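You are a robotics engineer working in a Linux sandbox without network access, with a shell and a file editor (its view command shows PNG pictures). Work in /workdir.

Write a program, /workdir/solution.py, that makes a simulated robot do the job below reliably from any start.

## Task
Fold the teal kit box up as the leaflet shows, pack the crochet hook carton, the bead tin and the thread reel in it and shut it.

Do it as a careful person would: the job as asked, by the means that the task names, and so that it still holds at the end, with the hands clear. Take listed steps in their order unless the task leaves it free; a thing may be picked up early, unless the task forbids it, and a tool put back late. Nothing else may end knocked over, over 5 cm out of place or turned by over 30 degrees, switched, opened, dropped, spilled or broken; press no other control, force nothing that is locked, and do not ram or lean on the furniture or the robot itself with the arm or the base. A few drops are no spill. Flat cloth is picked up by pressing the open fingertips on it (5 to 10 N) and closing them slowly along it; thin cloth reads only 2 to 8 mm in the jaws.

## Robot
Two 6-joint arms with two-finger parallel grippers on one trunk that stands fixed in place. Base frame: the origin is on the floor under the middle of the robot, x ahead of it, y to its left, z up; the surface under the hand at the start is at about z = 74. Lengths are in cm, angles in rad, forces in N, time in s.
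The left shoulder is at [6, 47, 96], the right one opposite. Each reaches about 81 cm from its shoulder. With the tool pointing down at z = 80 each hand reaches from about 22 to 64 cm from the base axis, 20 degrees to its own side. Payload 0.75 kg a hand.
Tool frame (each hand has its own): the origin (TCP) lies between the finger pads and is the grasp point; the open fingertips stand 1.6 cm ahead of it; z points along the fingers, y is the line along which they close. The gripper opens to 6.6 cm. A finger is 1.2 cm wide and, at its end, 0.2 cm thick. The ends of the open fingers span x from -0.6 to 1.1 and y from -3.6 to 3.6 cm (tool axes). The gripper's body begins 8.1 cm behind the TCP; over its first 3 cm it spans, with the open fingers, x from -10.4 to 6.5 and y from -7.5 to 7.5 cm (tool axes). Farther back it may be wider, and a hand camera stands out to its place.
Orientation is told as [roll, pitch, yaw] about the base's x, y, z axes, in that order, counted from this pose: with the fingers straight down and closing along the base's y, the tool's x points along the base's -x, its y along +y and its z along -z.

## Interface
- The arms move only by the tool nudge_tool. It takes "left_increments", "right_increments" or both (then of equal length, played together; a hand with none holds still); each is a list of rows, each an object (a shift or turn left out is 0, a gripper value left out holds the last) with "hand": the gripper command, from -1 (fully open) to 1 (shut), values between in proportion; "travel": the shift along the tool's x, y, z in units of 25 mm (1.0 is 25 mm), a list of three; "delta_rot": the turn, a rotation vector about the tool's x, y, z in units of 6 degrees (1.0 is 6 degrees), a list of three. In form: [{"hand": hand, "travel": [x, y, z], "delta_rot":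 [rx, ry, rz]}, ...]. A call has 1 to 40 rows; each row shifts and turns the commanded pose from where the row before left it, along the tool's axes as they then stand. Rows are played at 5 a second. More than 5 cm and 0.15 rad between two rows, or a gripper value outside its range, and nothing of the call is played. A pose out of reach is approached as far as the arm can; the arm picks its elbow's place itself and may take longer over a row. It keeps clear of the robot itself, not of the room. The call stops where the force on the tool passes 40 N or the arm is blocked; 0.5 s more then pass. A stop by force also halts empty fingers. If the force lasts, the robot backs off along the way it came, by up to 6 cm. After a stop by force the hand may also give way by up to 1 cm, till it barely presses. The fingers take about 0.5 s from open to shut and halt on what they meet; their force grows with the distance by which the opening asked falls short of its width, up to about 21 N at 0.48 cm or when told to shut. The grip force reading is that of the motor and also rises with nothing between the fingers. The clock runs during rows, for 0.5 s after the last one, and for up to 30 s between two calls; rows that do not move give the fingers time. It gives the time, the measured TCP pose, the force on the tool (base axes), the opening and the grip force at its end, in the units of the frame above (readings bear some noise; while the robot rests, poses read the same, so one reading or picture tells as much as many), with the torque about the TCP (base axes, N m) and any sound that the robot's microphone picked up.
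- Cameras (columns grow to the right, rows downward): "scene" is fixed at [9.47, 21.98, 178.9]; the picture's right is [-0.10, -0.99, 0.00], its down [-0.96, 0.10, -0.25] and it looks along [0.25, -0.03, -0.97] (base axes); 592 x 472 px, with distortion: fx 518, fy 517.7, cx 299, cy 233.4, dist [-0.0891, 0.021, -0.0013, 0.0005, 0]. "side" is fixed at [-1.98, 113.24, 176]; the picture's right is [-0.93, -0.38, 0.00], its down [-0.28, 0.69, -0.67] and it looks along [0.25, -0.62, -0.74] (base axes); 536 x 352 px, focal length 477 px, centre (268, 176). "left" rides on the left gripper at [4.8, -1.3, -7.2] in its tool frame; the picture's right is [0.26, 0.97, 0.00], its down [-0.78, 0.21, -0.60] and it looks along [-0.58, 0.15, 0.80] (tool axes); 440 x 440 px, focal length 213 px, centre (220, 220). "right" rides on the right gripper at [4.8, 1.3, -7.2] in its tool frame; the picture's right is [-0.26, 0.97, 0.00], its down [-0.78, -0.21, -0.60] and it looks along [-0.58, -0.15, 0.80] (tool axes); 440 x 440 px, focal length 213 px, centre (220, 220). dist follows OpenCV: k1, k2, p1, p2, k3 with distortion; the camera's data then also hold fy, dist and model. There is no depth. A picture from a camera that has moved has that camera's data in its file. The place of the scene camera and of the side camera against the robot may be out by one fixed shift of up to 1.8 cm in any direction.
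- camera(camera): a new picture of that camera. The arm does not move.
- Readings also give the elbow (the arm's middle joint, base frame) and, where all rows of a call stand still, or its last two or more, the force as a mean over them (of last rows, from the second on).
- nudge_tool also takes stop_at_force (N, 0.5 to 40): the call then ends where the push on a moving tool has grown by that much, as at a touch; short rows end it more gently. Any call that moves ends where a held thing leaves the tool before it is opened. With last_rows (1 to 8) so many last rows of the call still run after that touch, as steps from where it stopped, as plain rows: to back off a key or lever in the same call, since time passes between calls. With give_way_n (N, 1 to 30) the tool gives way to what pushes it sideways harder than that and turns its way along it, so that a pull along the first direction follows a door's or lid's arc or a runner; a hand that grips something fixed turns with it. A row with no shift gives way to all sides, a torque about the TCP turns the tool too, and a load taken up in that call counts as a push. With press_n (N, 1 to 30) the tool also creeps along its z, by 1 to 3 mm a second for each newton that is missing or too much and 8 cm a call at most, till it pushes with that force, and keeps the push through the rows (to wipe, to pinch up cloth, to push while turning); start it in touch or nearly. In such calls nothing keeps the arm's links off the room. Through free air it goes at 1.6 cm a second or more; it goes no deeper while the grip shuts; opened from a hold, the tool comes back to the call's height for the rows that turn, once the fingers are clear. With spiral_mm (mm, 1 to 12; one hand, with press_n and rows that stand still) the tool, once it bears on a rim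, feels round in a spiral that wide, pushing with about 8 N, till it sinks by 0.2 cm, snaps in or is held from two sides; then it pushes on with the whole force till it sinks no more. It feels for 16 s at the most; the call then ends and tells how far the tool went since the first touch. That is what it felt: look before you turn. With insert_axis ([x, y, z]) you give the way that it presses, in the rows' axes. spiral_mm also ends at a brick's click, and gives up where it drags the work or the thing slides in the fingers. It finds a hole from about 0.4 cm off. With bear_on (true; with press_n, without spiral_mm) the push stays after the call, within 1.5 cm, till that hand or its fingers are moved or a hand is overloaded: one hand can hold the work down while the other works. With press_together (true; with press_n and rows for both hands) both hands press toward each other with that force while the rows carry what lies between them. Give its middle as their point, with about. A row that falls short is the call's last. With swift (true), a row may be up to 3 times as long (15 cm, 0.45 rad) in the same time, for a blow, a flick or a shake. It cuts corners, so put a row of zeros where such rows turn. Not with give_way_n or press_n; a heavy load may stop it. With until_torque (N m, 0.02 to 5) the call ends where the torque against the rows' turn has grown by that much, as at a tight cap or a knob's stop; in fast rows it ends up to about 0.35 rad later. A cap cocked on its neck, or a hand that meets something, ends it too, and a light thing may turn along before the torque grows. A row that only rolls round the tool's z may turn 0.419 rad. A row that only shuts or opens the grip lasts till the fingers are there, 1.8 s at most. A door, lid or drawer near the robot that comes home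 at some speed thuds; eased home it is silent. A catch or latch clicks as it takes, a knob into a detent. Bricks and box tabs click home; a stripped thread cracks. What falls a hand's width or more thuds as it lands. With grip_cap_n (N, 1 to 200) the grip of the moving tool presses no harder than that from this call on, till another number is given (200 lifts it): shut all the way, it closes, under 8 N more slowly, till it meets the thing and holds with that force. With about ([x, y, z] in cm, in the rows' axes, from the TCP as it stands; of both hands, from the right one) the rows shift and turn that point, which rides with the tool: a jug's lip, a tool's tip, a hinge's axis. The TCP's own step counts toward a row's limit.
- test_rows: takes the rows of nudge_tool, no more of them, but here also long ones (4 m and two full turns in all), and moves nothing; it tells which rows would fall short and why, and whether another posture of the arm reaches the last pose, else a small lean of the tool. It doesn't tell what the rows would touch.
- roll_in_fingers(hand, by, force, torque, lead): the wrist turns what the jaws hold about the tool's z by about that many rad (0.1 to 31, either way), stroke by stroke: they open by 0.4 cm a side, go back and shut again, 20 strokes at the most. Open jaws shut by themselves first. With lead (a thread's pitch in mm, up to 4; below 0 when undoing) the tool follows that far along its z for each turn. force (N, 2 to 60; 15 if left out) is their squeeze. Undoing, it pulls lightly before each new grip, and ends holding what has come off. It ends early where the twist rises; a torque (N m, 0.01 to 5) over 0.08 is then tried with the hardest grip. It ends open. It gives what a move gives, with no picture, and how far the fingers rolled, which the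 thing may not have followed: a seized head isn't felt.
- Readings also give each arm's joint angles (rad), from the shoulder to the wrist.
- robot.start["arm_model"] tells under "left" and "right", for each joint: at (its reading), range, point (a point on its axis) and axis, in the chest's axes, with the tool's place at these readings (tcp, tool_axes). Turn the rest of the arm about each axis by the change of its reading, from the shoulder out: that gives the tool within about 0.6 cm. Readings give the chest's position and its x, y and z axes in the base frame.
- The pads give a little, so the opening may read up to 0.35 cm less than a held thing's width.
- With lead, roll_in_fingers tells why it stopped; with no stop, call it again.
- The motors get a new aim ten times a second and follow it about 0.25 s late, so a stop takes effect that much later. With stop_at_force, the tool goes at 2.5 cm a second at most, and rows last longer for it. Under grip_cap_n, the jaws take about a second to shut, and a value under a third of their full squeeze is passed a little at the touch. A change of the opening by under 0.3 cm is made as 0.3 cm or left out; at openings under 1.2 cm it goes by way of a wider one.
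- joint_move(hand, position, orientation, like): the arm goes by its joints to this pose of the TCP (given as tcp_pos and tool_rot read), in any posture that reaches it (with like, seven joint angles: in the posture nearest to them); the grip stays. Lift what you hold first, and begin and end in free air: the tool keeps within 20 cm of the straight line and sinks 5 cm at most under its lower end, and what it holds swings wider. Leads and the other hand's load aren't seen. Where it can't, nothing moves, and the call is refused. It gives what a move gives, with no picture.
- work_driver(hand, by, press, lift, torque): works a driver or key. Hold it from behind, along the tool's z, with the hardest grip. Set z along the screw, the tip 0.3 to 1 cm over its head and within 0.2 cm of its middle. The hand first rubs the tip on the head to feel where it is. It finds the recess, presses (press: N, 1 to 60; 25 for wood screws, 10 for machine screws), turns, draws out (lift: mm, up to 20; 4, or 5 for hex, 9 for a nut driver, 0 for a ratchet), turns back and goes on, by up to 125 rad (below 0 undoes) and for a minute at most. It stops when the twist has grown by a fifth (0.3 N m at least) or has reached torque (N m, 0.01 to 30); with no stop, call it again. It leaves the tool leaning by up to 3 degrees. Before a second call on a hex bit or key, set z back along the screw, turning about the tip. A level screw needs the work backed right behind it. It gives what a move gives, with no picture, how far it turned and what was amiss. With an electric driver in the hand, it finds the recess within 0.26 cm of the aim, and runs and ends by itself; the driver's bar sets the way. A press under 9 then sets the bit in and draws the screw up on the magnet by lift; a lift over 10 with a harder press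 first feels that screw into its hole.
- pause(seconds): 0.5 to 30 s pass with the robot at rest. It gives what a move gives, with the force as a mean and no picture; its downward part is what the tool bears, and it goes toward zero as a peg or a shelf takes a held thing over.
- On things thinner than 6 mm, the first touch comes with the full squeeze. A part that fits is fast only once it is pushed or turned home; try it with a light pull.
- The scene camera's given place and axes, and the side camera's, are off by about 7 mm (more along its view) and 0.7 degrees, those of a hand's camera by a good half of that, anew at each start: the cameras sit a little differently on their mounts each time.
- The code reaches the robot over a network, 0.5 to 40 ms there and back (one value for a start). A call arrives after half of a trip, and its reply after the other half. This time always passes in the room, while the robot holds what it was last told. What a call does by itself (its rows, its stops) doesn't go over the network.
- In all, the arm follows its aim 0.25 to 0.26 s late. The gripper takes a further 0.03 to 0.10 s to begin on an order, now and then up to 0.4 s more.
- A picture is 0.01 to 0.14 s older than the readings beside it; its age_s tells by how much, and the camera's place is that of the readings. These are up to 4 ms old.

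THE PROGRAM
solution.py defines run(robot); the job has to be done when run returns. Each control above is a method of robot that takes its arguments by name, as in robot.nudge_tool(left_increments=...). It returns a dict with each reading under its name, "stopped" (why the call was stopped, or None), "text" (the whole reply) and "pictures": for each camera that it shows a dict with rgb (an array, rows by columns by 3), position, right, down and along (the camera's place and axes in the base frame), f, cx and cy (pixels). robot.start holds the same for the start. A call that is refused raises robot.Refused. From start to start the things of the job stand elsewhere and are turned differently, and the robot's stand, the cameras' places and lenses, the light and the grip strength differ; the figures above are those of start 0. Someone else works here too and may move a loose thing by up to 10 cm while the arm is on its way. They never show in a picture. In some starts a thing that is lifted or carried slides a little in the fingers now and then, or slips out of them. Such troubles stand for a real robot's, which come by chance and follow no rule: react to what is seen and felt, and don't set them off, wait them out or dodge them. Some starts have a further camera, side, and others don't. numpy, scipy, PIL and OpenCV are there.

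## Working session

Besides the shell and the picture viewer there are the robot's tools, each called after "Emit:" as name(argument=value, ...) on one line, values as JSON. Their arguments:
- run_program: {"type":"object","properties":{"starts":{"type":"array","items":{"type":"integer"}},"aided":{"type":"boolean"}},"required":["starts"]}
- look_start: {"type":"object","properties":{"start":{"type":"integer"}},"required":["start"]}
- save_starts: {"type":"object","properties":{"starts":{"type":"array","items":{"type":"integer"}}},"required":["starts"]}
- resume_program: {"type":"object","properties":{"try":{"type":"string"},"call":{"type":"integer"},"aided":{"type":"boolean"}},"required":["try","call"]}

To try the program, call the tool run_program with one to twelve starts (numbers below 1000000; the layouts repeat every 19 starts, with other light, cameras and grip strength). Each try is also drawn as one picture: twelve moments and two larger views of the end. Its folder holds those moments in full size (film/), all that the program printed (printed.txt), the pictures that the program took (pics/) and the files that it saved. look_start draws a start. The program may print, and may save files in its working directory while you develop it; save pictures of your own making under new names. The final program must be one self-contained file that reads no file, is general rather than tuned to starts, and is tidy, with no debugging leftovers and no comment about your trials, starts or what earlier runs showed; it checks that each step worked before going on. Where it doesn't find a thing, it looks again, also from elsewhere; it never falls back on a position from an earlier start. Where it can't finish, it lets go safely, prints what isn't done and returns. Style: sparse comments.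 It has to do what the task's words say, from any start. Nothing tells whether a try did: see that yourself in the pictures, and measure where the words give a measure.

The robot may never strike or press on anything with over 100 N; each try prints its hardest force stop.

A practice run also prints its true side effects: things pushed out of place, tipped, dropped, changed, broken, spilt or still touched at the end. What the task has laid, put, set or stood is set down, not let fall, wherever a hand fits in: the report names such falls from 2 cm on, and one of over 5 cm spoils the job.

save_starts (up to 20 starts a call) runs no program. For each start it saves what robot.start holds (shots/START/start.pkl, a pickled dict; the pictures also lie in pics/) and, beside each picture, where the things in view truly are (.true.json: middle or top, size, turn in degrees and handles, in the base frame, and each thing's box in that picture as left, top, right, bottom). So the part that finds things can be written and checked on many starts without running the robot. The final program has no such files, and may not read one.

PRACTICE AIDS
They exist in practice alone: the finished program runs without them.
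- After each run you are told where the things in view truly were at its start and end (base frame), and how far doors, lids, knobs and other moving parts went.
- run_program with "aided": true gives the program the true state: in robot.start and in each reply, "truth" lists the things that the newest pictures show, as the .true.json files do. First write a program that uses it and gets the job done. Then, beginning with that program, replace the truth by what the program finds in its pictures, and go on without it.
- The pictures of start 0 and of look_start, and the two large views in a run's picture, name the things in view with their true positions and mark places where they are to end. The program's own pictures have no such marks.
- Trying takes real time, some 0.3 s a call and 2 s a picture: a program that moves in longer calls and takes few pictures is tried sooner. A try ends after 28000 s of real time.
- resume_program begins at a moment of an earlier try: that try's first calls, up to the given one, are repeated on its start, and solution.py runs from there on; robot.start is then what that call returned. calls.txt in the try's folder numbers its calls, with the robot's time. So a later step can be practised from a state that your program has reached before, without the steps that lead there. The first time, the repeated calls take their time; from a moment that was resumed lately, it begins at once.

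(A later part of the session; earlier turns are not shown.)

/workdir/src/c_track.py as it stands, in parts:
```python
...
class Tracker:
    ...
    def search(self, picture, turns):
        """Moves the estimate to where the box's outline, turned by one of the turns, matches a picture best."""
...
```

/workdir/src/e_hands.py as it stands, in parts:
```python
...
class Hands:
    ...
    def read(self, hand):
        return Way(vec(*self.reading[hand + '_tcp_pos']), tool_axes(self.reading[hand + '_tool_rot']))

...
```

```bash
cd /workdir && cat src/e_*.py
```

```text
# ---------------------------------------------------------------- moving the arms

def tool_axes(angles):
    return Rotation.from_euler('xyz', angles).as_matrix() @ np.diag([-1.0, 1, -1])


def pieces(start, end, step, turn):
    return int(np.ceil(max(1e-3, np.linalg.norm(end.p - start.p) / step, np.linalg.norm(end.force - start.force) / 4,
                           np.degrees(np.linalg.norm(turn_of(start.R.T @ end.R))) / turn) - 1e-6))


def blend(start, end, share):
    return Way(start.p + (end.p - start.p) * share, start.R @ turned(turn_of(start.R.T @ end.R) * share),
               start.gap if end.gap is None else end.gap, start.force + (end.force - start.force) * share)


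def in_steps(starts, ways, step, turn):
    """Cuts the hands' ways into equally many short steps."""
    paths = {hand: [starts[hand]] for hand in ways}
    for k in range(max(map(len, ways.values()))):
        legs = {hand: (paths[hand][-1], way[min(k, len(way) - 1)]) for hand, way in ways.items()}
        n = max(pieces(*leg, step, turn) for leg in legs.values())
        for hand, leg in legs.items():
            paths[hand] += [blend(*leg, (i + 1) / n) for i in range(n)]
    return {hand: path[1:] for hand, path in paths.items()}


def row(start, end):
    values = {'travel': (start.R.T @ (end.p - start.p) / 2.5).tolist(),
              'delta_rot': (np.degrees(turn_of(start.R.T @ end.R)) / 6).tolist()}
    return values if end.gap is None else {**values, 'hand': float(np.clip(1 - 2 * end.gap / OPEN, -1, 1))}


def raised(hand, way, height):
    """The waypoint lifted to a height over the table and drawn in to where the arm reaches."""
    p = vec(*way.p[:2], max(way.p[2], TABLE + height))
    while np.linalg.norm(p - TOOL * way.R[:, 2] - SHOULDER[hand]) > 58:
        p = p + .5 * unit((SHOULDER[hand] - p + TOOL * way.R[:, 2]) * FLAT)
    return Way(p, way.R, way.gap)


def swing(hand, start, end):
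    """A straight way on which the wrist turns joint by joint, so never through a limit."""
    first, last = inverse(hand, start.p, start.R), inverse(hand, end.p, end.R)
    if first is None or last is None:
        raise Setback(f'a place is beyond the {hand} arm')
    shares = np.linspace(0, 1, int(np.abs(last - first).max() / .3) + 2)[1:-1]
    way = [Way(start.p + (end.p - start.p) * k, forward(hand, first + (last - first) * k)[1], end.gap) for k in shares]
    return [raised(hand, pose, 0) for pose in way] + [end]


def swing_load(hand, start, end, underside, height):
    """A swing that keeps a load's underside, given in tool axes, a height over the table while the wrist tips it."""
    return [raised(hand, way, height - (underside @ way.R[2]).min()) for way in swing(hand, start, end)[:-1]] + [end]


def arm_balls(pose, elbow, hand):
    """Balls that cover an arm, as (centre, radius)."""
    gripper = [(.3, y, z, r) for y, z, r in ((-3.6, .3, 1.8), (0, 0, 2), (3.6, .3, 1.8), (-4, -3.5, 2.9), (0, -4, 3), (4, -3.5, 2.9),
                                           (-5.8, -8, 3.3), (0, -8.5, 5), (5.8, -8, 3.3), (0, -13, 5.2), (0, -17, 5.2))]
    balls = [(pose.p + pose.R @ ball[:3], ball[3]) for ball in gripper + [(-7.5, 0, -11.5, 4.5), (5, 0, -8, 3.2)]]
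    links = np.vstack([np.linspace(pose.p - TOOL * pose.R[:, 2], elbow, 8), np.linspace(elbow, SHOULDER[hand], 6)])
    return balls + list(zip(links, np.linspace(5, 8, len(links))))


class Hands:
    """Moves the hands through true poses, allowing for the joints' offsets, friction and give."""

    def __init__(self, robot, tracker):
        self.robot, self.tracker, self.reading = robot, tracker, robot.start
        self.command, self.aim, self.load, self.lag = {}, {}, {}, {}
        self.pressing, self.clear, self.heard = {}, {}, ''
        for hand in SHOULDER:
            self.resync(hand)

    def read(self, hand):
        return Way(vec(*self.reading[hand + '_tcp_pos']), tool_axes(self.reading[hand + '_tool_rot']))

    def joints(self, hand):
        return inverse(hand, *self.read(hand)[:2])

    def pose(self, hand):
        return Way(*forward(hand, self.joints(hand) + self.tracker.offsets(hand)))

    def tip(self, hand, y=0.0, x=.25):
        pose = self.pose(hand)
        return pose.p + pose.R @ vec(x, y, 1.6)

    def gap(self, hand):
        return self.reading[hand + '_finger_gap']

    def resync(self, hand):
        self.command[hand], self.aim[hand] = self.read(hand), self.pose(hand)
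        self.load[hand], self.lag[hand] = self.joints(hand), np.zeros(6)

    def trim(self, hand):
        """Corrects the record of the command, which every stop upsets, by where the free hand has come to rest."""
        pose, aim, command = self.pose(hand), self.aim[hand], self.command[hand]
        self.command[hand] = Way(command.p + pose.p - aim.p, pose.R @ aim.R.T @ command.R)

    def commanded(self, hand, way):
        """The pose to command next so that the hand arrives at a waypoint."""
        q = inverse(hand, way.p, way.R)
        if q is None or q[1] > 1.23 or not .1 < q[4] < 2.2 or abs(q[5]) > 3.05:
            raise Setback(f'a place is beyond the {hand} arm')
        q = q - self.tracker.offsets(hand)
        load = q + wind_up(hand, q, way.force)
        self.lag[hand] = np.clip(self.lag[hand] - 8 * wrap(load - self.load[hand]), *friction_band(q))
        self.load[hand] = load
        return Way(*forward(hand, load - self.lag[hand]), way.gap)

    def play(self, paths, options):
        """Plays the steps. Returns the number of the step at which the robot stopped, or None."""
        rows, owners, commands = {hand: [] for hand in paths}, [], dict(self.command)
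        for k in range(len(next(iter(paths.values())))):
            aims = {hand: [self.commanded(hand, path[k])] for hand, path in paths.items()}
            for hand, steps in in_steps(commands, aims, 4.9, 8.3).items():
                rows[hand] += [row(a, b) for a, b in zip([commands[hand]] + steps, steps)]
                commands[hand] = steps[-1]._replace(gap=None)
            owners += [k] * len(steps)
        for first in range(0, len(owners), 40):
            calls = {hand + '_increments': its[first:first + 40] for hand, its in rows.items()}
            self.reading = self.robot.nudge_tool(**calls, **options)
            text = self.reading['text']
            self.heard += ' '.join(re.findall(r'heard: (.*)', text))
            stop = re.search(r'stopped in row (\d+)', text) or re.search(r'out of reach.*?row (\d+)', text)
            if stop or self.reading['stopped']:
                for hand in SHOULDER if self.reading['stopped'] else paths:
                    self.resync(hand)
                return owners[min(first + int(stop[1] if stop else 1), len(owners)) - 1]
        self.command = commands
        self.aim.update({hand: path[-1]._replace(gap=None) for hand, path in paths.items()})
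        return None

    def go(self, ways, step=2.0, turn=4.6, cap=None, tries=3):
        """Moves each hand along its way, and takes the way up again after a stop. Returns whether it got to the end."""
        options = {} if cap is None else {'grip_cap_n': cap}
        for hand, way in ways.items():
            self.pressing.pop(hand, None)
            if way[-1].force.any():
                self.pressing[hand] = way[-1]
        for _ in range(tries):
            slack = {hand: [way] for hand, way in self.pressing.items() if not self.aim[hand].force.any()}
            paths = in_steps(self.aim, {**slack, **ways}, step, turn)
            stop = self.play(paths, options)
            if stop is None:
                return True
            ways, options = {hand: paths[hand][stop:] for hand in ways}, {}
        return False

    def move(self, hand, *way, **options):
        return self.go({hand: way}, **options)

    def approach(self, hand, *way, cap=None, tries=2):
        """Moves quickly through free air."""
        if not self.move(hand, *way, way[-1], step=4, turn=7.4, cap=cap, tries=tries):
            raise Setback(f'the {hand} arm was held up')
        self.trim(hand)

    def travel(self, hand, *way, height=8):
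        """Goes to a way's start over the top of everything on the table, and then along it."""
        height = max(height, self.tracker.height() + 4.5)
        start, end = raised(hand, self.aim[hand], height), raised(hand, way[0], height)
        self.approach(hand, start, *swing(hand, start, end), *way, cap=200)

    def park(self, hand, pose):
        if pieces(self.aim[hand], pose, 2.5, 8) > 1 or self.gap(hand) < OPEN - .5:
            self.travel(hand, pose, height=14)

    def stow(self, hand):
        p = SHOULDER[hand] * (0, .95, 0) + vec(29, 0, 98)
        self.park(hand, Way(p, leaning(hand, p, 0), OPEN))

    def picture(self, camera):
        data = self.robot.camera(camera=camera)['pictures'][camera]
        picture = Picture(camera, data, self.joints(camera) if camera in SHOULDER else None)
        for hand in SHOULDER:
            if hand != camera:
                picture.hide(arm_balls(self.pose(hand), vec(*self.reading[hand + '_elbow']), hand), *self.tracker.eye(picture))
            elif self.gap(hand) > OPEN - .5:
                picture.known *= self.clear.get(hand, 1)
        return picture


class Crease:
    """A fold line as one hand works on it. Places are (out, h): across the line and up from the table."""

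    def __init__(self, hand, origin, outward, pitch=0, sign=None):
        self.hand, self.origin, self.outward, self.pitch = hand, origin, outward, pitch
        along = cross(UP, outward)
        self.along = along * np.sign(along @ (SHOULDER[hand] - origin))
        self.sign = sign or np.sign(cross(UP, origin - SHOULDER[hand]) @ outward)
        self.corner = .25 if not pitch else .8 if self.axes(0)[2, 0] < 0 else -.3

    def axes(self, roll):
        """Tool axes with the jaws across the line and the hand rolled inward."""
        body = cos(self.pitch) * (UP * cos(roll) - self.outward * sin(roll)) + sin(self.pitch) * self.along
        return frame(-body, self.sign * (self.outward * cos(roll) + UP * sin(roll)))

    def middle(self, place, roll, gap=None, force=(0, 0), y=0.0):
        return tip_at(self.origin + self.outward * place[0] + UP * place[1], self.axes(roll), gap,
                      self.outward * force[0] + UP * force[1], self.sign * y, self.corner)

    def inner(self, place, roll, span, force=(0, 0), squeeze=0.0):
        return self.middle(place, roll, span - squeeze, force, -span / 2)

    def outer(self, place, roll, span):
        return self.middle(place, roll, span, y=span / 2)

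    def tip(self, hands, side):
        """Where the inner (-1) or the outer (1) fingertip is."""
        offset = hands.tip(self.hand, side * self.sign * hands.gap(self.hand) / 2, self.corner) - self.origin
        return vec(offset @ self.outward, offset[2])

    def roll(self, hands):
        return np.degrees(np.arcsin(self.sign * hands.pose(self.hand).R[2, 1]))
```

View /tmp/m.png

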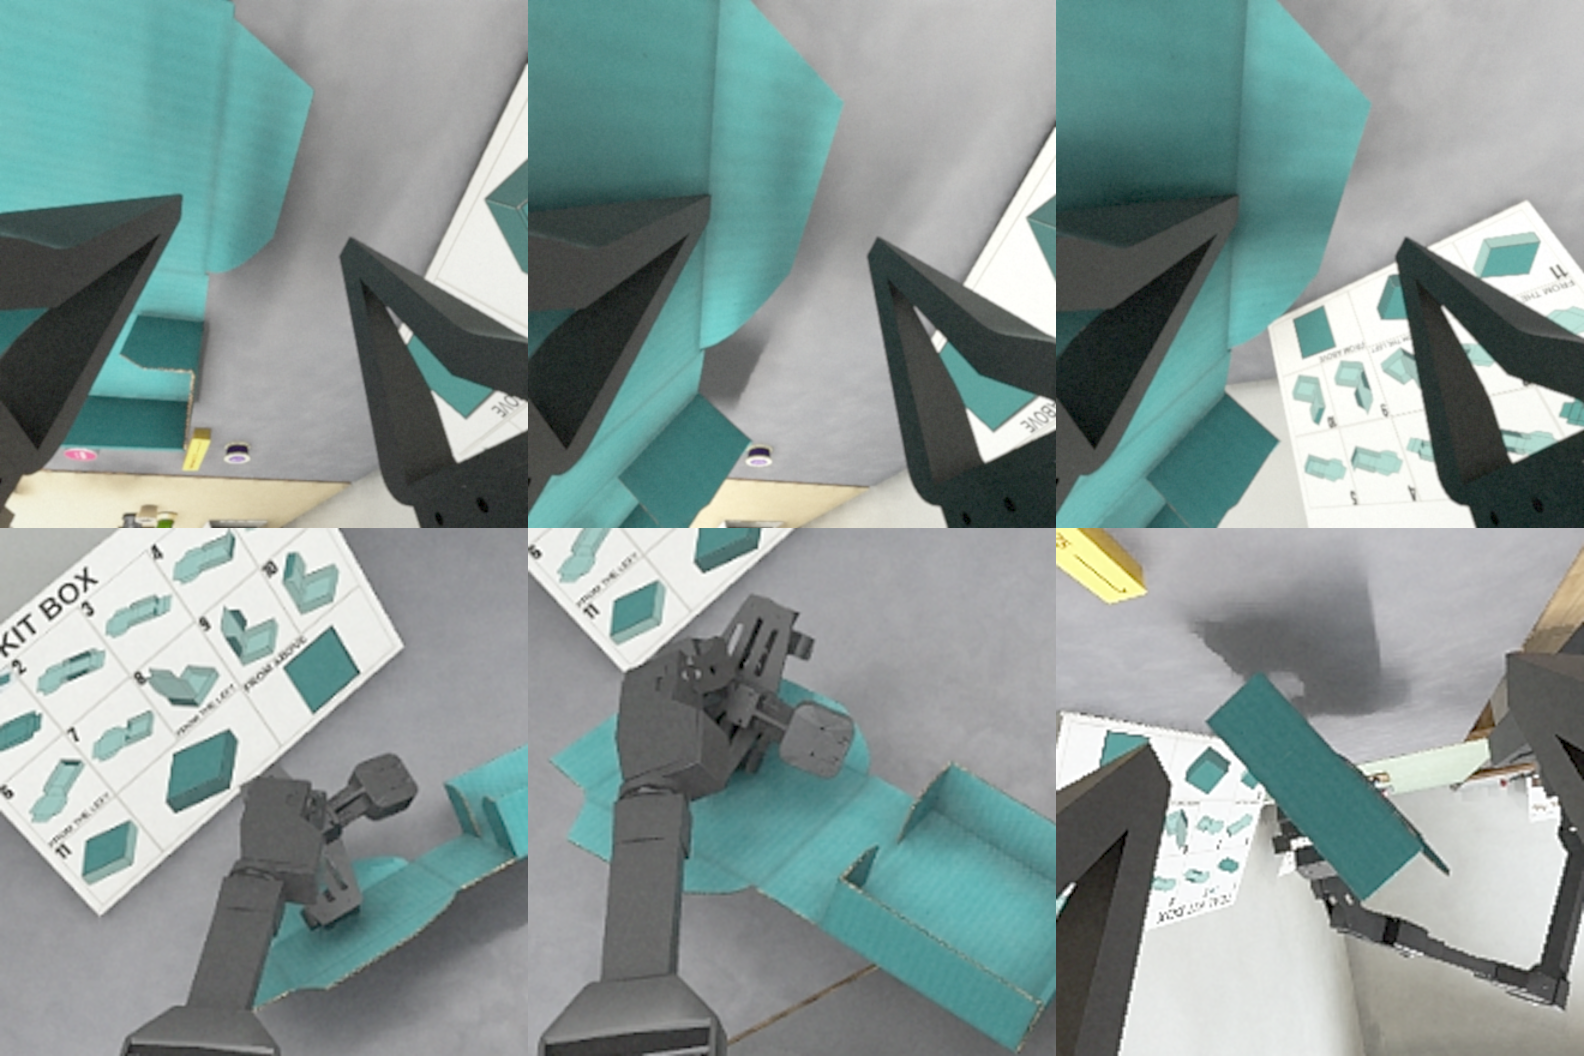

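```bash
cd /workdir && cat dev.py && cat ed.py
```

```text
# ================================================================ dev layer
import pickle, traceback, glob, time
DEV = dict(resume=None, first=0, last=99, verbose=0)
#OPTS
NAMES={'left side':'near side','right side':'far side','left front ear':'near front ear','right front ear':'far front ear','left back ear':'near back ear','right back ear':'far back ear','front wall':'front','wall top':'top','inner wall':'inner','back wall':'back','lid':'lid','lid flap':'flap','left lid wing':'near wing','right lid wing':'far wing','crochet hook carton':'carton','bead tin':'tin','thread reel':'reel','box':'box'}
def short(k): return {'flap':'fl','front':'fw','back':'bw','inner':'iw'}.get(k) or ''.join(w[0] for w in k.split())
class Spy:
    def __init__(s,robot): s.r=robot; s.start=robot.start; s.Refused=robot.Refused; s.n=0; s.log=[]; s.T={}; s.text=[]; s.job=None; s.tag=''; s.misses=[]; s.looks=[]; s.bias=np.zeros(3); s.take(robot.start)
    def take(s,r):
        for t in r.get('truth') or []:
            k=t['name'].replace('teal kit box ','').replace('teal kit ','')
            if k in NAMES: s.T[NAMES[k]]=dict(t,n=s.n)
        e=dict(r,n=s.n,tag=s.tag); e.pop('pictures',None); s.log.append(e)
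    def say(s,*a): s.text.append('%3d '%s.n+' '.join(map(str,a)))
    def angles(s,fresh=False):
        if 'box' not in s.T: return ''
        b=s.T['box']; return ' '.join('%s=%.0f'%(short(k),s.T[k]['now']) for k in FOLDS if k in s.T and abs(s.T[k]['now'])>.5 and (not fresh or s.T[k]['n']==s.n))+' box %s %s t%s'%(b['centre'],b['yaw'],b['tilt'])
    def nudge_tool(s,**k):
        s.n+=1
        try: r=s.r.nudge_tool(**k)
        except s.Refused as e: s.say('REFUSED',e); raise
        s.take(r); H=s.job.hands; keep=H.reading; H.reading=r; out=''
        for a in SHOULDER:
            if a+'_increments' in k:
                tip=about(UP,-s.job.box['yaw'])@(H.tip(a)-s.job.box.point(0,0)); out+=' %s%d (%.2f %.2f %.2f) g%.2f/%.0f F%s'%(a[0].upper(),len(k[a+'_increments']),*tip,r[a+'_finger_gap'],r[a+'_gripper_force'],np.round(r[a+'_contact_force']).astype(int).tolist())
        H.reading=keep
        extra=[l[:110] for l in r['text'].split('\n') if not l.startswith(('left_','right_','chest','time_s','left joints','right joints','stops so far'))]
        s.say('  .',s.tag,out,s.angles(1),*(['>>']+extra if extra else [])); return r
    def camera(s,camera):
        s.n+=1; r=s.r.camera(camera=camera); s.take(r)
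        s.log[-1].update(camera=camera,data={k:v for k,v in r['pictures'][camera].items() if k!='rgb'},state=s.job.box.state.copy(),balls=[b for a in SHOULDER if a!=camera for b in arm_balls(s.job.hands.pose(a),vec(*s.job.hands.reading[a+'_elbow']),a)],open=camera in SHOULDER and s.job.hands.gap(camera)>6.1,joints=s.job.hands.joints(camera) if camera in SHOULDER else None); return r
    def pause(s,seconds): s.n+=1; r=s.r.pause(seconds=seconds); s.take(r); return r
def traced(cls,name):
    f=getattr(cls,name)
    def g(self,*a,**k):
        old=SPY.tag; SPY.tag=name
        if name not in ('travel','stow'): SPY.say(name,*[np.round(x,1).tolist() if isinstance(x,np.ndarray) else x for x in a if isinstance(x,(str,int,float,np.ndarray,Spot))])
        try: return f(self,*a,**k)
        except Setback as e:
            if not getattr(e,'said',0): SPY.say('SETBACK',name,e); e.said=1; SPY.trouble.append('%d %s: %s'%(SPY.n,name,e))
            raise
        finally: SPY.tag=old
    setattr(cls,name,g)
for c,names in ((Hands,'travel'),(Bench,'slide_box carry find_things drag_blank'),(Folder,'lever_up overbend twist_ear crease_front roll_front_over press_home sweep_ear bear_on_front hold_down bring_lid_over tuck_flap press_lid')):
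    for n in names.split():
        if hasattr(c,n): traced(c,n)
_observe=Tracker.observe; _misfit=Fit.misfit; _trim=Hands.trim
def misfit(self): SPY.quality=q=_misfit(self); return q
def trim(self,hand):
    p,a=self.pose(hand),self.aim[hand]; e=p.p-a.p; r=np.degrees(np.linalg.norm(turn_of(p.R@a.R.T))); SPY.misses.append((SPY.n,hand,*e,r))
    if np.linalg.norm(e)>.6 or r>1.5: SPY.say('  MISS',hand,e.round(2),'%.1f'%r)
    _trim(self,hand)
def observe(self,*pictures):
    loose=[k for k in FOLDS if self.spread(k)>1.8]; SPY.quality=(9,9,9); before=self.state.copy(),self.P.copy(); ok=_observe(self,*pictures); T=SPY.T; e=''; fix=[]
    SPY.looks.append(dict(n=SPY.n,before=before,ok=ok,pictures=[p.number for p in pictures]))
    if 'box' in T:
        true=vec(*T['box']['centre'][:2],T['box']['yaw']); d=self.state[:3]-true
        if self.P[-1,-1]>0: SPY.bias=d*(1,1,0)
        d=d-SPY.bias; e='d(%.2f %.2f %.1f) '%tuple(d)
        if self.P[-1,-1]==0 and DEV.get('net'):
            if np.hypot(*d[:2])>.7 or abs(d[2])>2.5: fix.append('pose')
            fix+=[k for k in FOLDS if k in T and T[k]['n']>SPY.n-4 and self.spread(k)<4.5 and abs(T[k]['now']-self[k])>(16 if 'ear' in k or k in('top','inner') else 9)]
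    SPY.say('  SEE' if ok else '  BLIND',''.join(p.camera[0] for p in pictures),'q%.2f %.2f %.0f'%tuple(SPY.quality),'c%.0f'%self.cost,'(%.1f %.1f %.0f)'%(self['x'],self['y'],self['yaw']),e+' '.join('%s %.0f~%.0f%s'%(short(k),self[k],self.spread(k),'[%.0f]'%T[k]['now'] if k in T else '') for k in loose),'NET '+' '.join(map(short,fix)) if fix and ok else '')
    if fix and ok:
        SPY.trouble.append('%d net %s'%(SPY.n,','.join(map(short,fix))))
        for k,v in zip(('x','y','yaw'),true+SPY.bias): self.expect(k,v,.2)
        for k in fix:
            if k!='pose': self.expect(k,T[k]['now'],1)
    return ok
_picture=Hands.picture
def picture(self,camera): p=_picture(self,camera); p.number=SPY.n; return p
Tracker.observe,Fit.misfit,Hands.trim,Hands.picture=observe,misfit,trim,picture
_note=Bench.note_things
def note(self,picture,names=KINDS,*a):
    shown=_note(self,picture,names,*a); SPY.say('  THINGS',picture.camera[0],*['%s %s h%.0f %s'%(n,self.things[n].xy.round(1),self.things[n].heading,(self.things[n].xy-SPY.T[n]['centre'][:2]).round(1) if n in SPY.T else '') if n in shown else n+' UNSEEN' for n in names]); return shown
Bench.note_things=note
_attempt=Job.attempt
def attempt(self,step):
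    k=[s for _,s in Job.STEPS].index(step); H=self.hands; H.robot=None
    SPY.marks[k]=SPY.n,pickle.dumps((self.box.state,self.box.P,self.box.mounts,{n:tuple(s) for n,s in self.things.items()},{a:tuple(w) for a,w in H.command.items()},{a:tuple(w) for a,w in H.aim.items()},H.load,H.lag,H.clear,{k:v for k,v in H.reading.items() if k!='pictures'},SPY.T,SPY.bias)); H.robot=SPY
    if k>DEV['last']: raise KeyboardInterrupt
    SPY.say('==',k,Job.STEPS[k][0]); n=SPY.n
    try: return _attempt(self,step)
    finally: SPY.say('-- calls',SPY.n-n,SPY.angles()); SPY.summary.append('%d@%d'%(k,n))
Job.attempt=attempt
def run(robot):
    global SPY
    SPY=Spy(robot); SPY.marks={}; SPY.summary=[]; SPY.trouble=[]; job=SPY.job=Job.__new__(Job); t0=time.time()
    if DEV['resume']:
        H=job.hands=Hands.__new__(Hands); B=job.box=Tracker(); H.robot,H.tracker,H.pressing,H.heard=SPY,B,{},''
        found=[(np.abs(np.array(pickle.loads(b)[9]['left_tcp_pos']+pickle.loads(b)[9]['right_tcp_pos'])-np.r_[robot.start['left_tcp_pos'],robot.start['right_tcp_pos']]).sum()+abs(pickle.loads(b)[9]['time_s']-robot.start['time_s'])/20,k,n,b,f) for f in glob.glob('/workdir/runs/%s/marks.pkl'%DEV['resume']) for k,(n,b) in pickle.load(open(f,'rb')).items() if k==DEV['first']]
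        err,_,SPY.n,blob,f=min(found); print('resumed',f.split('/')[-2],'%.2f'%err)
        B.state,B.P,B.mounts,things,cmd,aim,H.load,H.lag,H.clear,H.reading,SPY.T,SPY.bias=pickle.loads(blob)
        job.things={n:Spot(*s) for n,s in things.items()}; job.set_down=set(job.things); H.command={a:Way(*w) for a,w in cmd.items()}; H.aim={a:Way(*w) for a,w in aim.items()}
    else: job.__init__(SPY)
    job.STEPS=Job.STEPS[DEV['first']:]
    try: job.work()
    except KeyboardInterrupt: pass
    except Exception: print(traceback.format_exc()[-900:])
    finally:
        open('trace.txt','w').write('\n'.join(SPY.text)+'\n'); pickle.dump(SPY.log,open('log.pkl','wb')); pickle.dump(SPY.marks,open('marks.pkl','wb')); pickle.dump((SPY.looks,SPY.misses),open('looks.pkl','wb'))
        print(' '.join(SPY.summary),'calls',SPY.n,'%.0fs'%(time.time()-t0)); print('; '.join(SPY.trouble)[:500]); print(SPY.angles())
def sub(path,*pairs):
    path='/workdir/src/'+path+'.py' if '.' not in path else path; s=open(path).read()
    for a,b in pairs:
        assert s.count(a)==1,(path,a[:60],s.count(a))
        s=s.replace(a,b)
    open(path,'w').write(s)
def between(path,a,b,new):
    path='/workdir/src/'+path+'.py' if '.' not in path else path; s=open(path).read(); i=s.index(a); j=s.index(b,i) if b else len(s)
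    open(path,'w').write(s[:i]+new+s[j:])
```

```bash
cd /workdir && python3 - <<'E'
import glob,re,os
n=0
for f in sorted(glob.glob('runs/0[5-8]*/trace.txt')):
    L=open(f).read().split('\n'); n+=1
    hits=[]
    for l in L:
        m=re.search(r'box \[([^\]]*)\] (\S+) t([\d.]+)',l)
        if m and float(m[3])>14: hits.append((l.split()[0],l.split()[2],m[3],m[1]))
    if hits: print(f.split('/')[1],len(hits),hits[:3])
print(n,'traces')
for f in sorted(glob.glob('runs/0[6-8]*/calls.txt')):
    k=len(open(f).readlines())
    if k>700: print(f.split('/')[1],k,os.path.exists(f.replace('calls','trace')),end='; ')
print(len(glob.glob('runs/0[6-8]*/calls.txt')))
E
cat replay_cal.py; cat src/c_track.py
```

```text
052_start1 1 [('386', 'press_home', '18', '39.2, 0.6, 76.6')]
052_start4 1 [('375', 'R7', '23', '38.4, -1.0, 77.4')]
056_start26 27 [('423', 'lever_up', '61', '31.7, 0.2, 78.3'), ('424', 'lever_up', '60', '31.8, 0.2, 78.3'), ('425', 'lever_up', '60', '31.8, 0.2, 78.3')]
118 traces
060_start48 750 True; 062_start48 843 True; 063_start48 704 True; 064_start53 722 True; 064_start54 710 True; 064_start59 727 True; 066_start75 724 True; 066_start76 1051 True; 066_start78 1245 True; 067_start0 704 True; 068_start76 719 True; 068_start78 1249 True; 071_start108 1306 False; 074_start120 714 True; 087_start146 796 False; 087_start151 717 False; 141
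"""replay_cal.py RUN [first] [sol]: replays the calibration fits of a run offline."""
import sys, json, glob, os, pickle, importlib.util, numpy as np, cv2
from PIL import Image
def load(path):
    spec = importlib.util.spec_from_file_location('sol', path); m = importlib.util.module_from_spec(spec); spec.loader.exec_module(m); return m
def data(f):
    d = json.load(open(f[:-4] + '.json')); d['rgb'] = np.array(Image.open(f).convert('RGB')); return d
def pics(run):
    fs = sorted(glob.glob(f'runs/{run}/pics/*.png'), key=lambda f: int(os.path.basename(f).split('_')[0]))
    return [f for f in fs if not os.path.basename(f).startswith('000')]
def mounts(S):
    st = pickle.load(open('shots/128/start.pkl', 'rb'))
    out = {}
    for hand in S.SHOULDER:
        d = st['pictures'][hand]; p = S.vec(*st[hand + '_tcp_pos']); R = S.tool_axes(st[hand + '_tool_rot'])
        out[hand] = R.T @ (d['position'] - p), np.array([d['right'], d['down'], d['along']]) @ R
    return out
def picture(S, box, f):
    d = data(f); cam = os.path.basename(f)[:-4].split('_')[1]
    q = None
    if cam in S.SHOULDER:
        place, axes = box.mounts[cam]
        R = np.array([d['right'], d['down'], d['along']]).T @ axes
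        q = S.inverse(cam, np.array(d['position']) - R @ place, R)
    return S.Picture(cam, d, q)
if __name__ == '__main__':
    S = load(sys.argv[3] if len(sys.argv) > 3 else 'solution.py')
    fs = pics(sys.argv[1])[int(sys.argv[2]):]
    box = S.Tracker(); box.mounts = mounts(S)
    misfit = S.Fit.misfit; tiles = []
    def noisy(self):
        m = misfit(self); print('   misfit', m.round(3))
        p = self.pictures[0]; model = p.render(*self.view(0, self.z))
        im = p.rgb[..., ::-1].copy(); t = np.uint8(np.dstack([p.teal * 255 * p.known + 60 * (1 - p.known)] * 3))
        for i in (im, t): cv2.drawContours(i, cv2.findContours(np.uint8(model > .5), cv2.RETR_LIST, cv2.CHAIN_APPROX_NONE)[0], -1, (0, 0, 255), 1)
        tiles.append(np.vstack([cv2.resize(i, (330, 330)) for i in (im, t)]))
        return m
    S.Fit.misfit = noisy
    scene = picture(S, box, fs[0]); box.restart(S.FOLDING_PLACE); box.search(scene, range(-80, 81, 4)); print(box.observe(scene), box.state[:3])
    ps = [picture(S, box, f) for f in fs[1:8]]; hand = ps[0].camera
    box.fit_fingertips(hand, ps)
    clear = np.float32(1 - np.uint8(np.median([p.known for p in ps], 0) < .5))
    for p in ps:
        p.known *= clear
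        print(box.observe(p), box.state[:3].round(2), box.state[box.index[hand]].round(1))
    while len(tiles) % 4: tiles.append(tiles[0] * 0)
    cv2.imwrite('/tmp/m.png', np.vstack([np.hstack(tiles[i:i + 4]) for i in range(0, len(tiles), 4)]))
# ---------------------------------------------------------------- tracking the box and the arms' errors

class Fit:
    """Matches the box to several pictures at once.

    It varies z: for each picture a shift and a turn of the box before the camera, and then the loose folds.
    """

    def __init__(self, tracker, pictures):
        self.tracker, self.pictures, self.first_fold = tracker, pictures, 6 * len(pictures)
        self.loose = [tracker.index[name][0] for name in FOLDS if tracker.spread(name) > 1.8]
        self.sights = [tracker.sight(picture, tracker.state) for picture in pictures]
        self.pivots = [vec(0, 0, np.clip(t[2], 12, 200)) for _, t in self.sights]
        self.prior = self.linearised(tracker.state)[2]
        self.precision, self.z = np.linalg.inv(self.prior), np.zeros(len(self.prior))

    def coordinates(self, state):
        parts = []
        for picture, (R0, t0), pivot in zip(self.pictures, self.sights, self.pivots):
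            R, t = self.tracker.sight(picture, state)
            S = R @ R0.T
            parts += [t - pivot - S @ (t0 - pivot), np.degrees(turn_of(S))]
        return np.concatenate(parts + [(state - self.tracker.state)[self.loose]])

    def linearised(self, state):
        """z at a state, its derivative by the state, and its covariance with the play in the arms."""
        here = self.coordinates(state)
        H = np.column_stack([self.coordinates(state + d) - here for d in np.eye(len(state)) * .01]) / .01
        return here, H, H @ (self.tracker.P + np.diag(self.tracker.play ** 2)) @ H.T

    def view(self, n, z):
        (R, t), pivot, shift, S = self.sights[n], self.pivots[n], z[6 * n:][:3], turned(np.radians(z[6 * n + 3:][:3]))
        state = self.tracker.state.copy()
        state[self.loose] += z[self.first_fold:]
        return S @ R, S @ (t - pivot) + pivot + shift, self.tracker.angles(state)

    def residual(self, n, z, level):
        picture = self.pictures[n]
        return picture.residual(*self.view(n, z), level if picture.camera in SHOULDER else max(level // 2, 2))

    def cost(self, z, level):
        return z @ self.precision @ z + sum(np.square(self.residual(n, z, level)).sum() for n in range(len(self.pictures)))

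    def descend(self, level, rounds):
        """Gauss-Newton on pictures that are level times smaller. Returns the information that they hold."""
        cost, unit_steps = self.cost(self.z, level), np.eye(len(self.z))
        for _ in range(rounds):
            information, slope = np.zeros_like(self.prior), self.precision @ self.z
            for n, picture in enumerate(self.pictures):
                own = np.r_[6 * n:6 * n + 6, self.first_fold:len(self.z)]
                cm = .35 * level * self.pivots[n][2] / picture.K[0, 0]
                steps = np.minimum(cm * np.r_[1, 1, 2, 5, 5, 3, [10] * len(self.loose)], 6)
                J = np.stack([self.residual(n, self.z + d, level) - self.residual(n, self.z - d, level)
                              for d in steps[:, None] * unit_steps[own]]) / np.float32(2 * steps[:, None])
                information[np.ix_(own, own)] += J @ J.T
                slope[own] += J @ self.residual(n, self.z, level)
            start, before, dz = self.z, cost, -np.linalg.solve(information + self.precision, slope)
            for stride in (.3, 1, 2, 4):
                trial = self.cost(start + stride * dz, level)
                if trial >= cost:
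                    break
                self.z, cost = start + stride * dz, trial
            if before - cost < .5:
                break
        return information

    def scan(self, level):
        """Tries each fold that is little known at all of its likely angles."""
        for i in range(self.first_fold, len(self.z)):
            reach = 2.5 * np.sqrt(self.prior[i, i])
            if reach > 10:
                trials = np.tile(self.z, (2 * int(reach / 4) + 2, 1))
                trials[1:, i] = np.linspace(-reach, reach, len(trials) - 1)
                self.z = min(trials, key=lambda z: self.cost(z, level))

    def solve(self):
        blur = min(4 * np.sqrt(np.trace(self.prior[6 * n:, 6 * n:][:2, :2])) * picture.K[0, 0] / self.pivots[n][2]
                   for n, picture in enumerate(self.pictures))
        for level in (32, 16):
            if 3 * level < blur:
                self.descend(level, 5)
        for level in (8, 4):
            self.scan(level)
            self.descend(level, 7)
        return self.descend(2, 4)

    def misfit(self):
        """The worst shares of missing and of surplus teal, and how unlikely z is."""
        shares = [picture.misfit(picture.render(*self.view(n, self.z))) for n, picture in enumerate(self.pictures)]
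        return np.r_[np.max(shares, 0), self.z @ self.precision @ self.z]


class Tracker:
    """A Kalman filter over the box's pose, its folds, the joints' offsets and the cameras' mounts."""

    # for each unknown, its spread at the start and its play from picture to picture
    UNKNOWNS = {'x': ([9], [0]), 'y': ([9], [0]), 'yaw': ([30], [0]), **{name: ([.05], [0]) for name in FOLDS},
                'scene': ([1.2] * 3 + [.7] * 3, [.07] * 3 + [.03] * 3),
                **{hand: ([1.2, 1.2, 1.2, 3.5, 2.5, 2.5, .4, .4, .5, .3, .3, .3],
                          [.1, .1, .1, .3, .25, .25, .06, .06, .06, .1, .1, .1]) for hand in SHOULDER}}

    def __init__(self):
        self.spreads, self.play = (np.concatenate(part) for part in zip(*self.UNKNOWNS.values()))
        owners = np.array([name for name, (spreads, _) in self.UNKNOWNS.items() for _ in spreads])
        self.index = {name: np.flatnonzero(owners == name) for name in self.UNKNOWNS}
        self.mounts, self.cost = {}, 0.0
        self.restart((0, 0))

    def restart(self, centre):
        self.P = np.diag(self.spreads ** 2)
        self.state = np.r_[centre, np.zeros(len(self.P) - 2)]

    def __getitem__(self, name):
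        return float(self.state[self.index[name][0]])

    def spread(self, name):
        return float(np.sqrt(self.P[self.index[name][0], self.index[name][0]]))

    def expect(self, name, value, spread):
        i = self.index[name][0]
        self.state[i], self.P[i], self.P[:, i] = value, 0, 0
        self.P[i, i] = spread ** 2

    def guess(self, values):
        for name, (value, spread) in values.items():
            self.expect(name, value, spread)

    def loosen(self, name, spread):
        self.expect(name, self[name], np.hypot(self.spread(name), spread))

    def jostle(self, shift=1.1, turn=2.5):
        for name, spread in (('x', shift), ('y', shift), ('yaw', turn)):
            self.loosen(name, spread)

    def doubt(self):
        self.jostle(2, 6)
        for name in FOLDS:
            if abs(self[name]) > 3:
                self.expect(name, self[name], max(self.spread(name), 10))

    def settle(self, camera):
        """Takes a camera's calibration as final."""
        self.P[self.index[camera]], self.P[:, self.index[camera]] = 0, 0

    def offsets(self, hand):
        return np.radians(self.state[self.index[hand][:6]])

    @staticmethod
    def angles(state):
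        return tuple(state[3:3 + len(FOLDS)])

    def corners(self):
        return folded(self.angles(self.state))[0]

    def height(self):
        return self.corners()[..., 2].max()

    def direction(self, u, v, h=0.0):
        return about(UP, self['yaw']) @ vec(u, v, h)

    def point(self, u, v, h=0.0):
        return vec(self['x'], self['y'], TABLE) + self.direction(u, v, h)

    def eye(self, picture, state=None):
        """The camera's true place and axes."""
        error = (self.state if state is None else state)[self.index[picture.camera]]
        place, axes = picture.place + error[-6:-3], picture.axes
        if picture.camera in SHOULDER:
            p, R = forward(picture.camera, picture.joints + np.radians(error[:6]))
            place, axes = self.mounts[picture.camera]
            place, axes = p + R @ (place + error[-6:-3]), axes @ R.T
        return place, turned(np.radians(error[-3:])) @ axes

    def sight(self, picture, state):
        """Rotation and shift from the box's axes to the camera's."""
        place, axes = self.eye(picture, state)
        return axes @ about(UP, state[2]), axes @ (vec(state[0], state[1], TABLE) - place)

    def expected(self, picture):
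        return picture.render(*self.sight(picture, self.state), self.angles(self.state))

    def fit_fingertips(self, hand, pictures):
        """Corrects a hand camera's mount by where it sees the open fingertips."""
        gray = np.float32(np.percentile([p.rgb.max(2) for p in pictures], 70, axis=0))
        rows = self.index[hand][6:]

        def pixel(point, error):
            place, axes = self.mounts[hand]
            return pictures[0].pixels(turned(np.radians(error[3:])) @ axes @ (point - place - error[:3]))

        for side in (-1, 1):
            tip, error = vec(.25, 3.46 * side, 1.6), self.state[rows]
            expected = pixel(tip, error)
            along = unit(expected - pixel(vec(.25, 3.9 * side, -.5), error))
            corner = np.int32(expected) - 45
            patch = cv2.resize(gray[corner[1]:corner[1] + 90, corner[0]:corner[0] + 90], None, fx=3, fy=3)
            dark, light = np.percentile(patch, [8, 60])
            _, labels, stats, _ = cv2.connectedComponentsWithStats(np.uint8(patch <= dark + .4 * (light - dark)))
            finger = (np.argwhere(labels == 1 + stats[1:, 4].argmax())[:, ::-1] + .5) / 3 - .5 + corner
            seen = np.mean([finger[(finger @ about(UP, a)[:2, :2] @ along).argmax()] for a in (-42, 42)], 0)
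            H = np.zeros((2, len(self.state)))
            H[:, rows] = np.column_stack([pixel(tip, error + d) - expected for d in np.eye(6) * .01]) / .01
            inverse_spread = np.linalg.inv(H @ self.P @ H.T + np.eye(2))
            if (seen - expected) @ inverse_spread @ (seen - expected) < 16:
                gain = self.P @ H.T @ inverse_spread
                self.state += gain @ (seen - expected)
                self.P -= gain @ H @ self.P

    def screen(self, picture):
        """Leaves out of a picture what the robot's platform covers and the print on the lid."""
        place, axes = self.eye(picture)
        picture.cover((np.array([(-30, -70, 77), (20.5, -70, 77), (20.5, 70, 77), (-30, 70, 77)]) - place) @ axes.T)
        R, t = self.sight(picture, self.state)
        lid, normal = (part[list(PANELS).index('lid')] @ R.T for part in folded(self.angles(self.state))[:2])
        if normal @ (lid[0] + t) > 0:
            picture.cover(.84 * lid[:4] + .16 * lid[:4].mean(0) + t)

    def observe(self, *pictures):
        """Fits the box to pictures of one moment, each from another camera. Returns whether it fitted."""
        for picture in pictures:
            self.screen(picture)
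        pictures = [picture for picture in pictures if (self.expected(picture) * picture.known).sum() > 1500]
        if not pictures:
            return False
        fit = Fit(self, pictures)
        information = fit.solve()
        if (fit.misfit() > (.2, .15, 35 + 10 * len(pictures))).any():
            return False
        state = self.state
        for _ in range(3):
            here, H, prior = fit.linearised(state)
            gain, precision = self.P @ H.T, np.linalg.inv(prior)
            state = self.state + gain @ precision @ (fit.z - here + H @ (state - self.state))
        self.state, self.cost = state, fit.cost(fit.z, 2)
        self.P -= gain @ (precision - precision @ np.linalg.inv(precision + information) @ precision) @ gain.T
        self.P = (self.P + self.P.T) / 2
        return True

    def search(self, picture, turns):
        """Moves the estimate to where the box's outline, turned by one of the turns, matches a picture best."""
        plan = Plan()
        eye = self.eye(picture)
        found = plan.of(picture, (1.4 * picture.teal - .4) * picture.known, *eye)
        shape = plan.of(picture, self.expected(picture), *eye)
        centre = ((vec(self['x'], self['y']) - plan.low) * plan.per_cm)[::-1]
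        best = None
        for turn in turns:
            warp = cv2.getRotationMatrix2D(tuple(centre), turn, 1)
            warp[:, 2] += 80 - centre
            score = cv2.filter2D(found, -1, cv2.warpAffine(shape, warp, (161, 161)), borderType=cv2.BORDER_CONSTANT)
            if best is None or score.max() > best[0]:
                best = score.max(), plan.xy[np.unravel_index(score.argmax(), score.shape)], turn
        _, (x, y), turn = best
        self.guess({'x': (x, 2), 'y': (y, 2), 'yaw': (self['yaw'] + turn, 4)})
```

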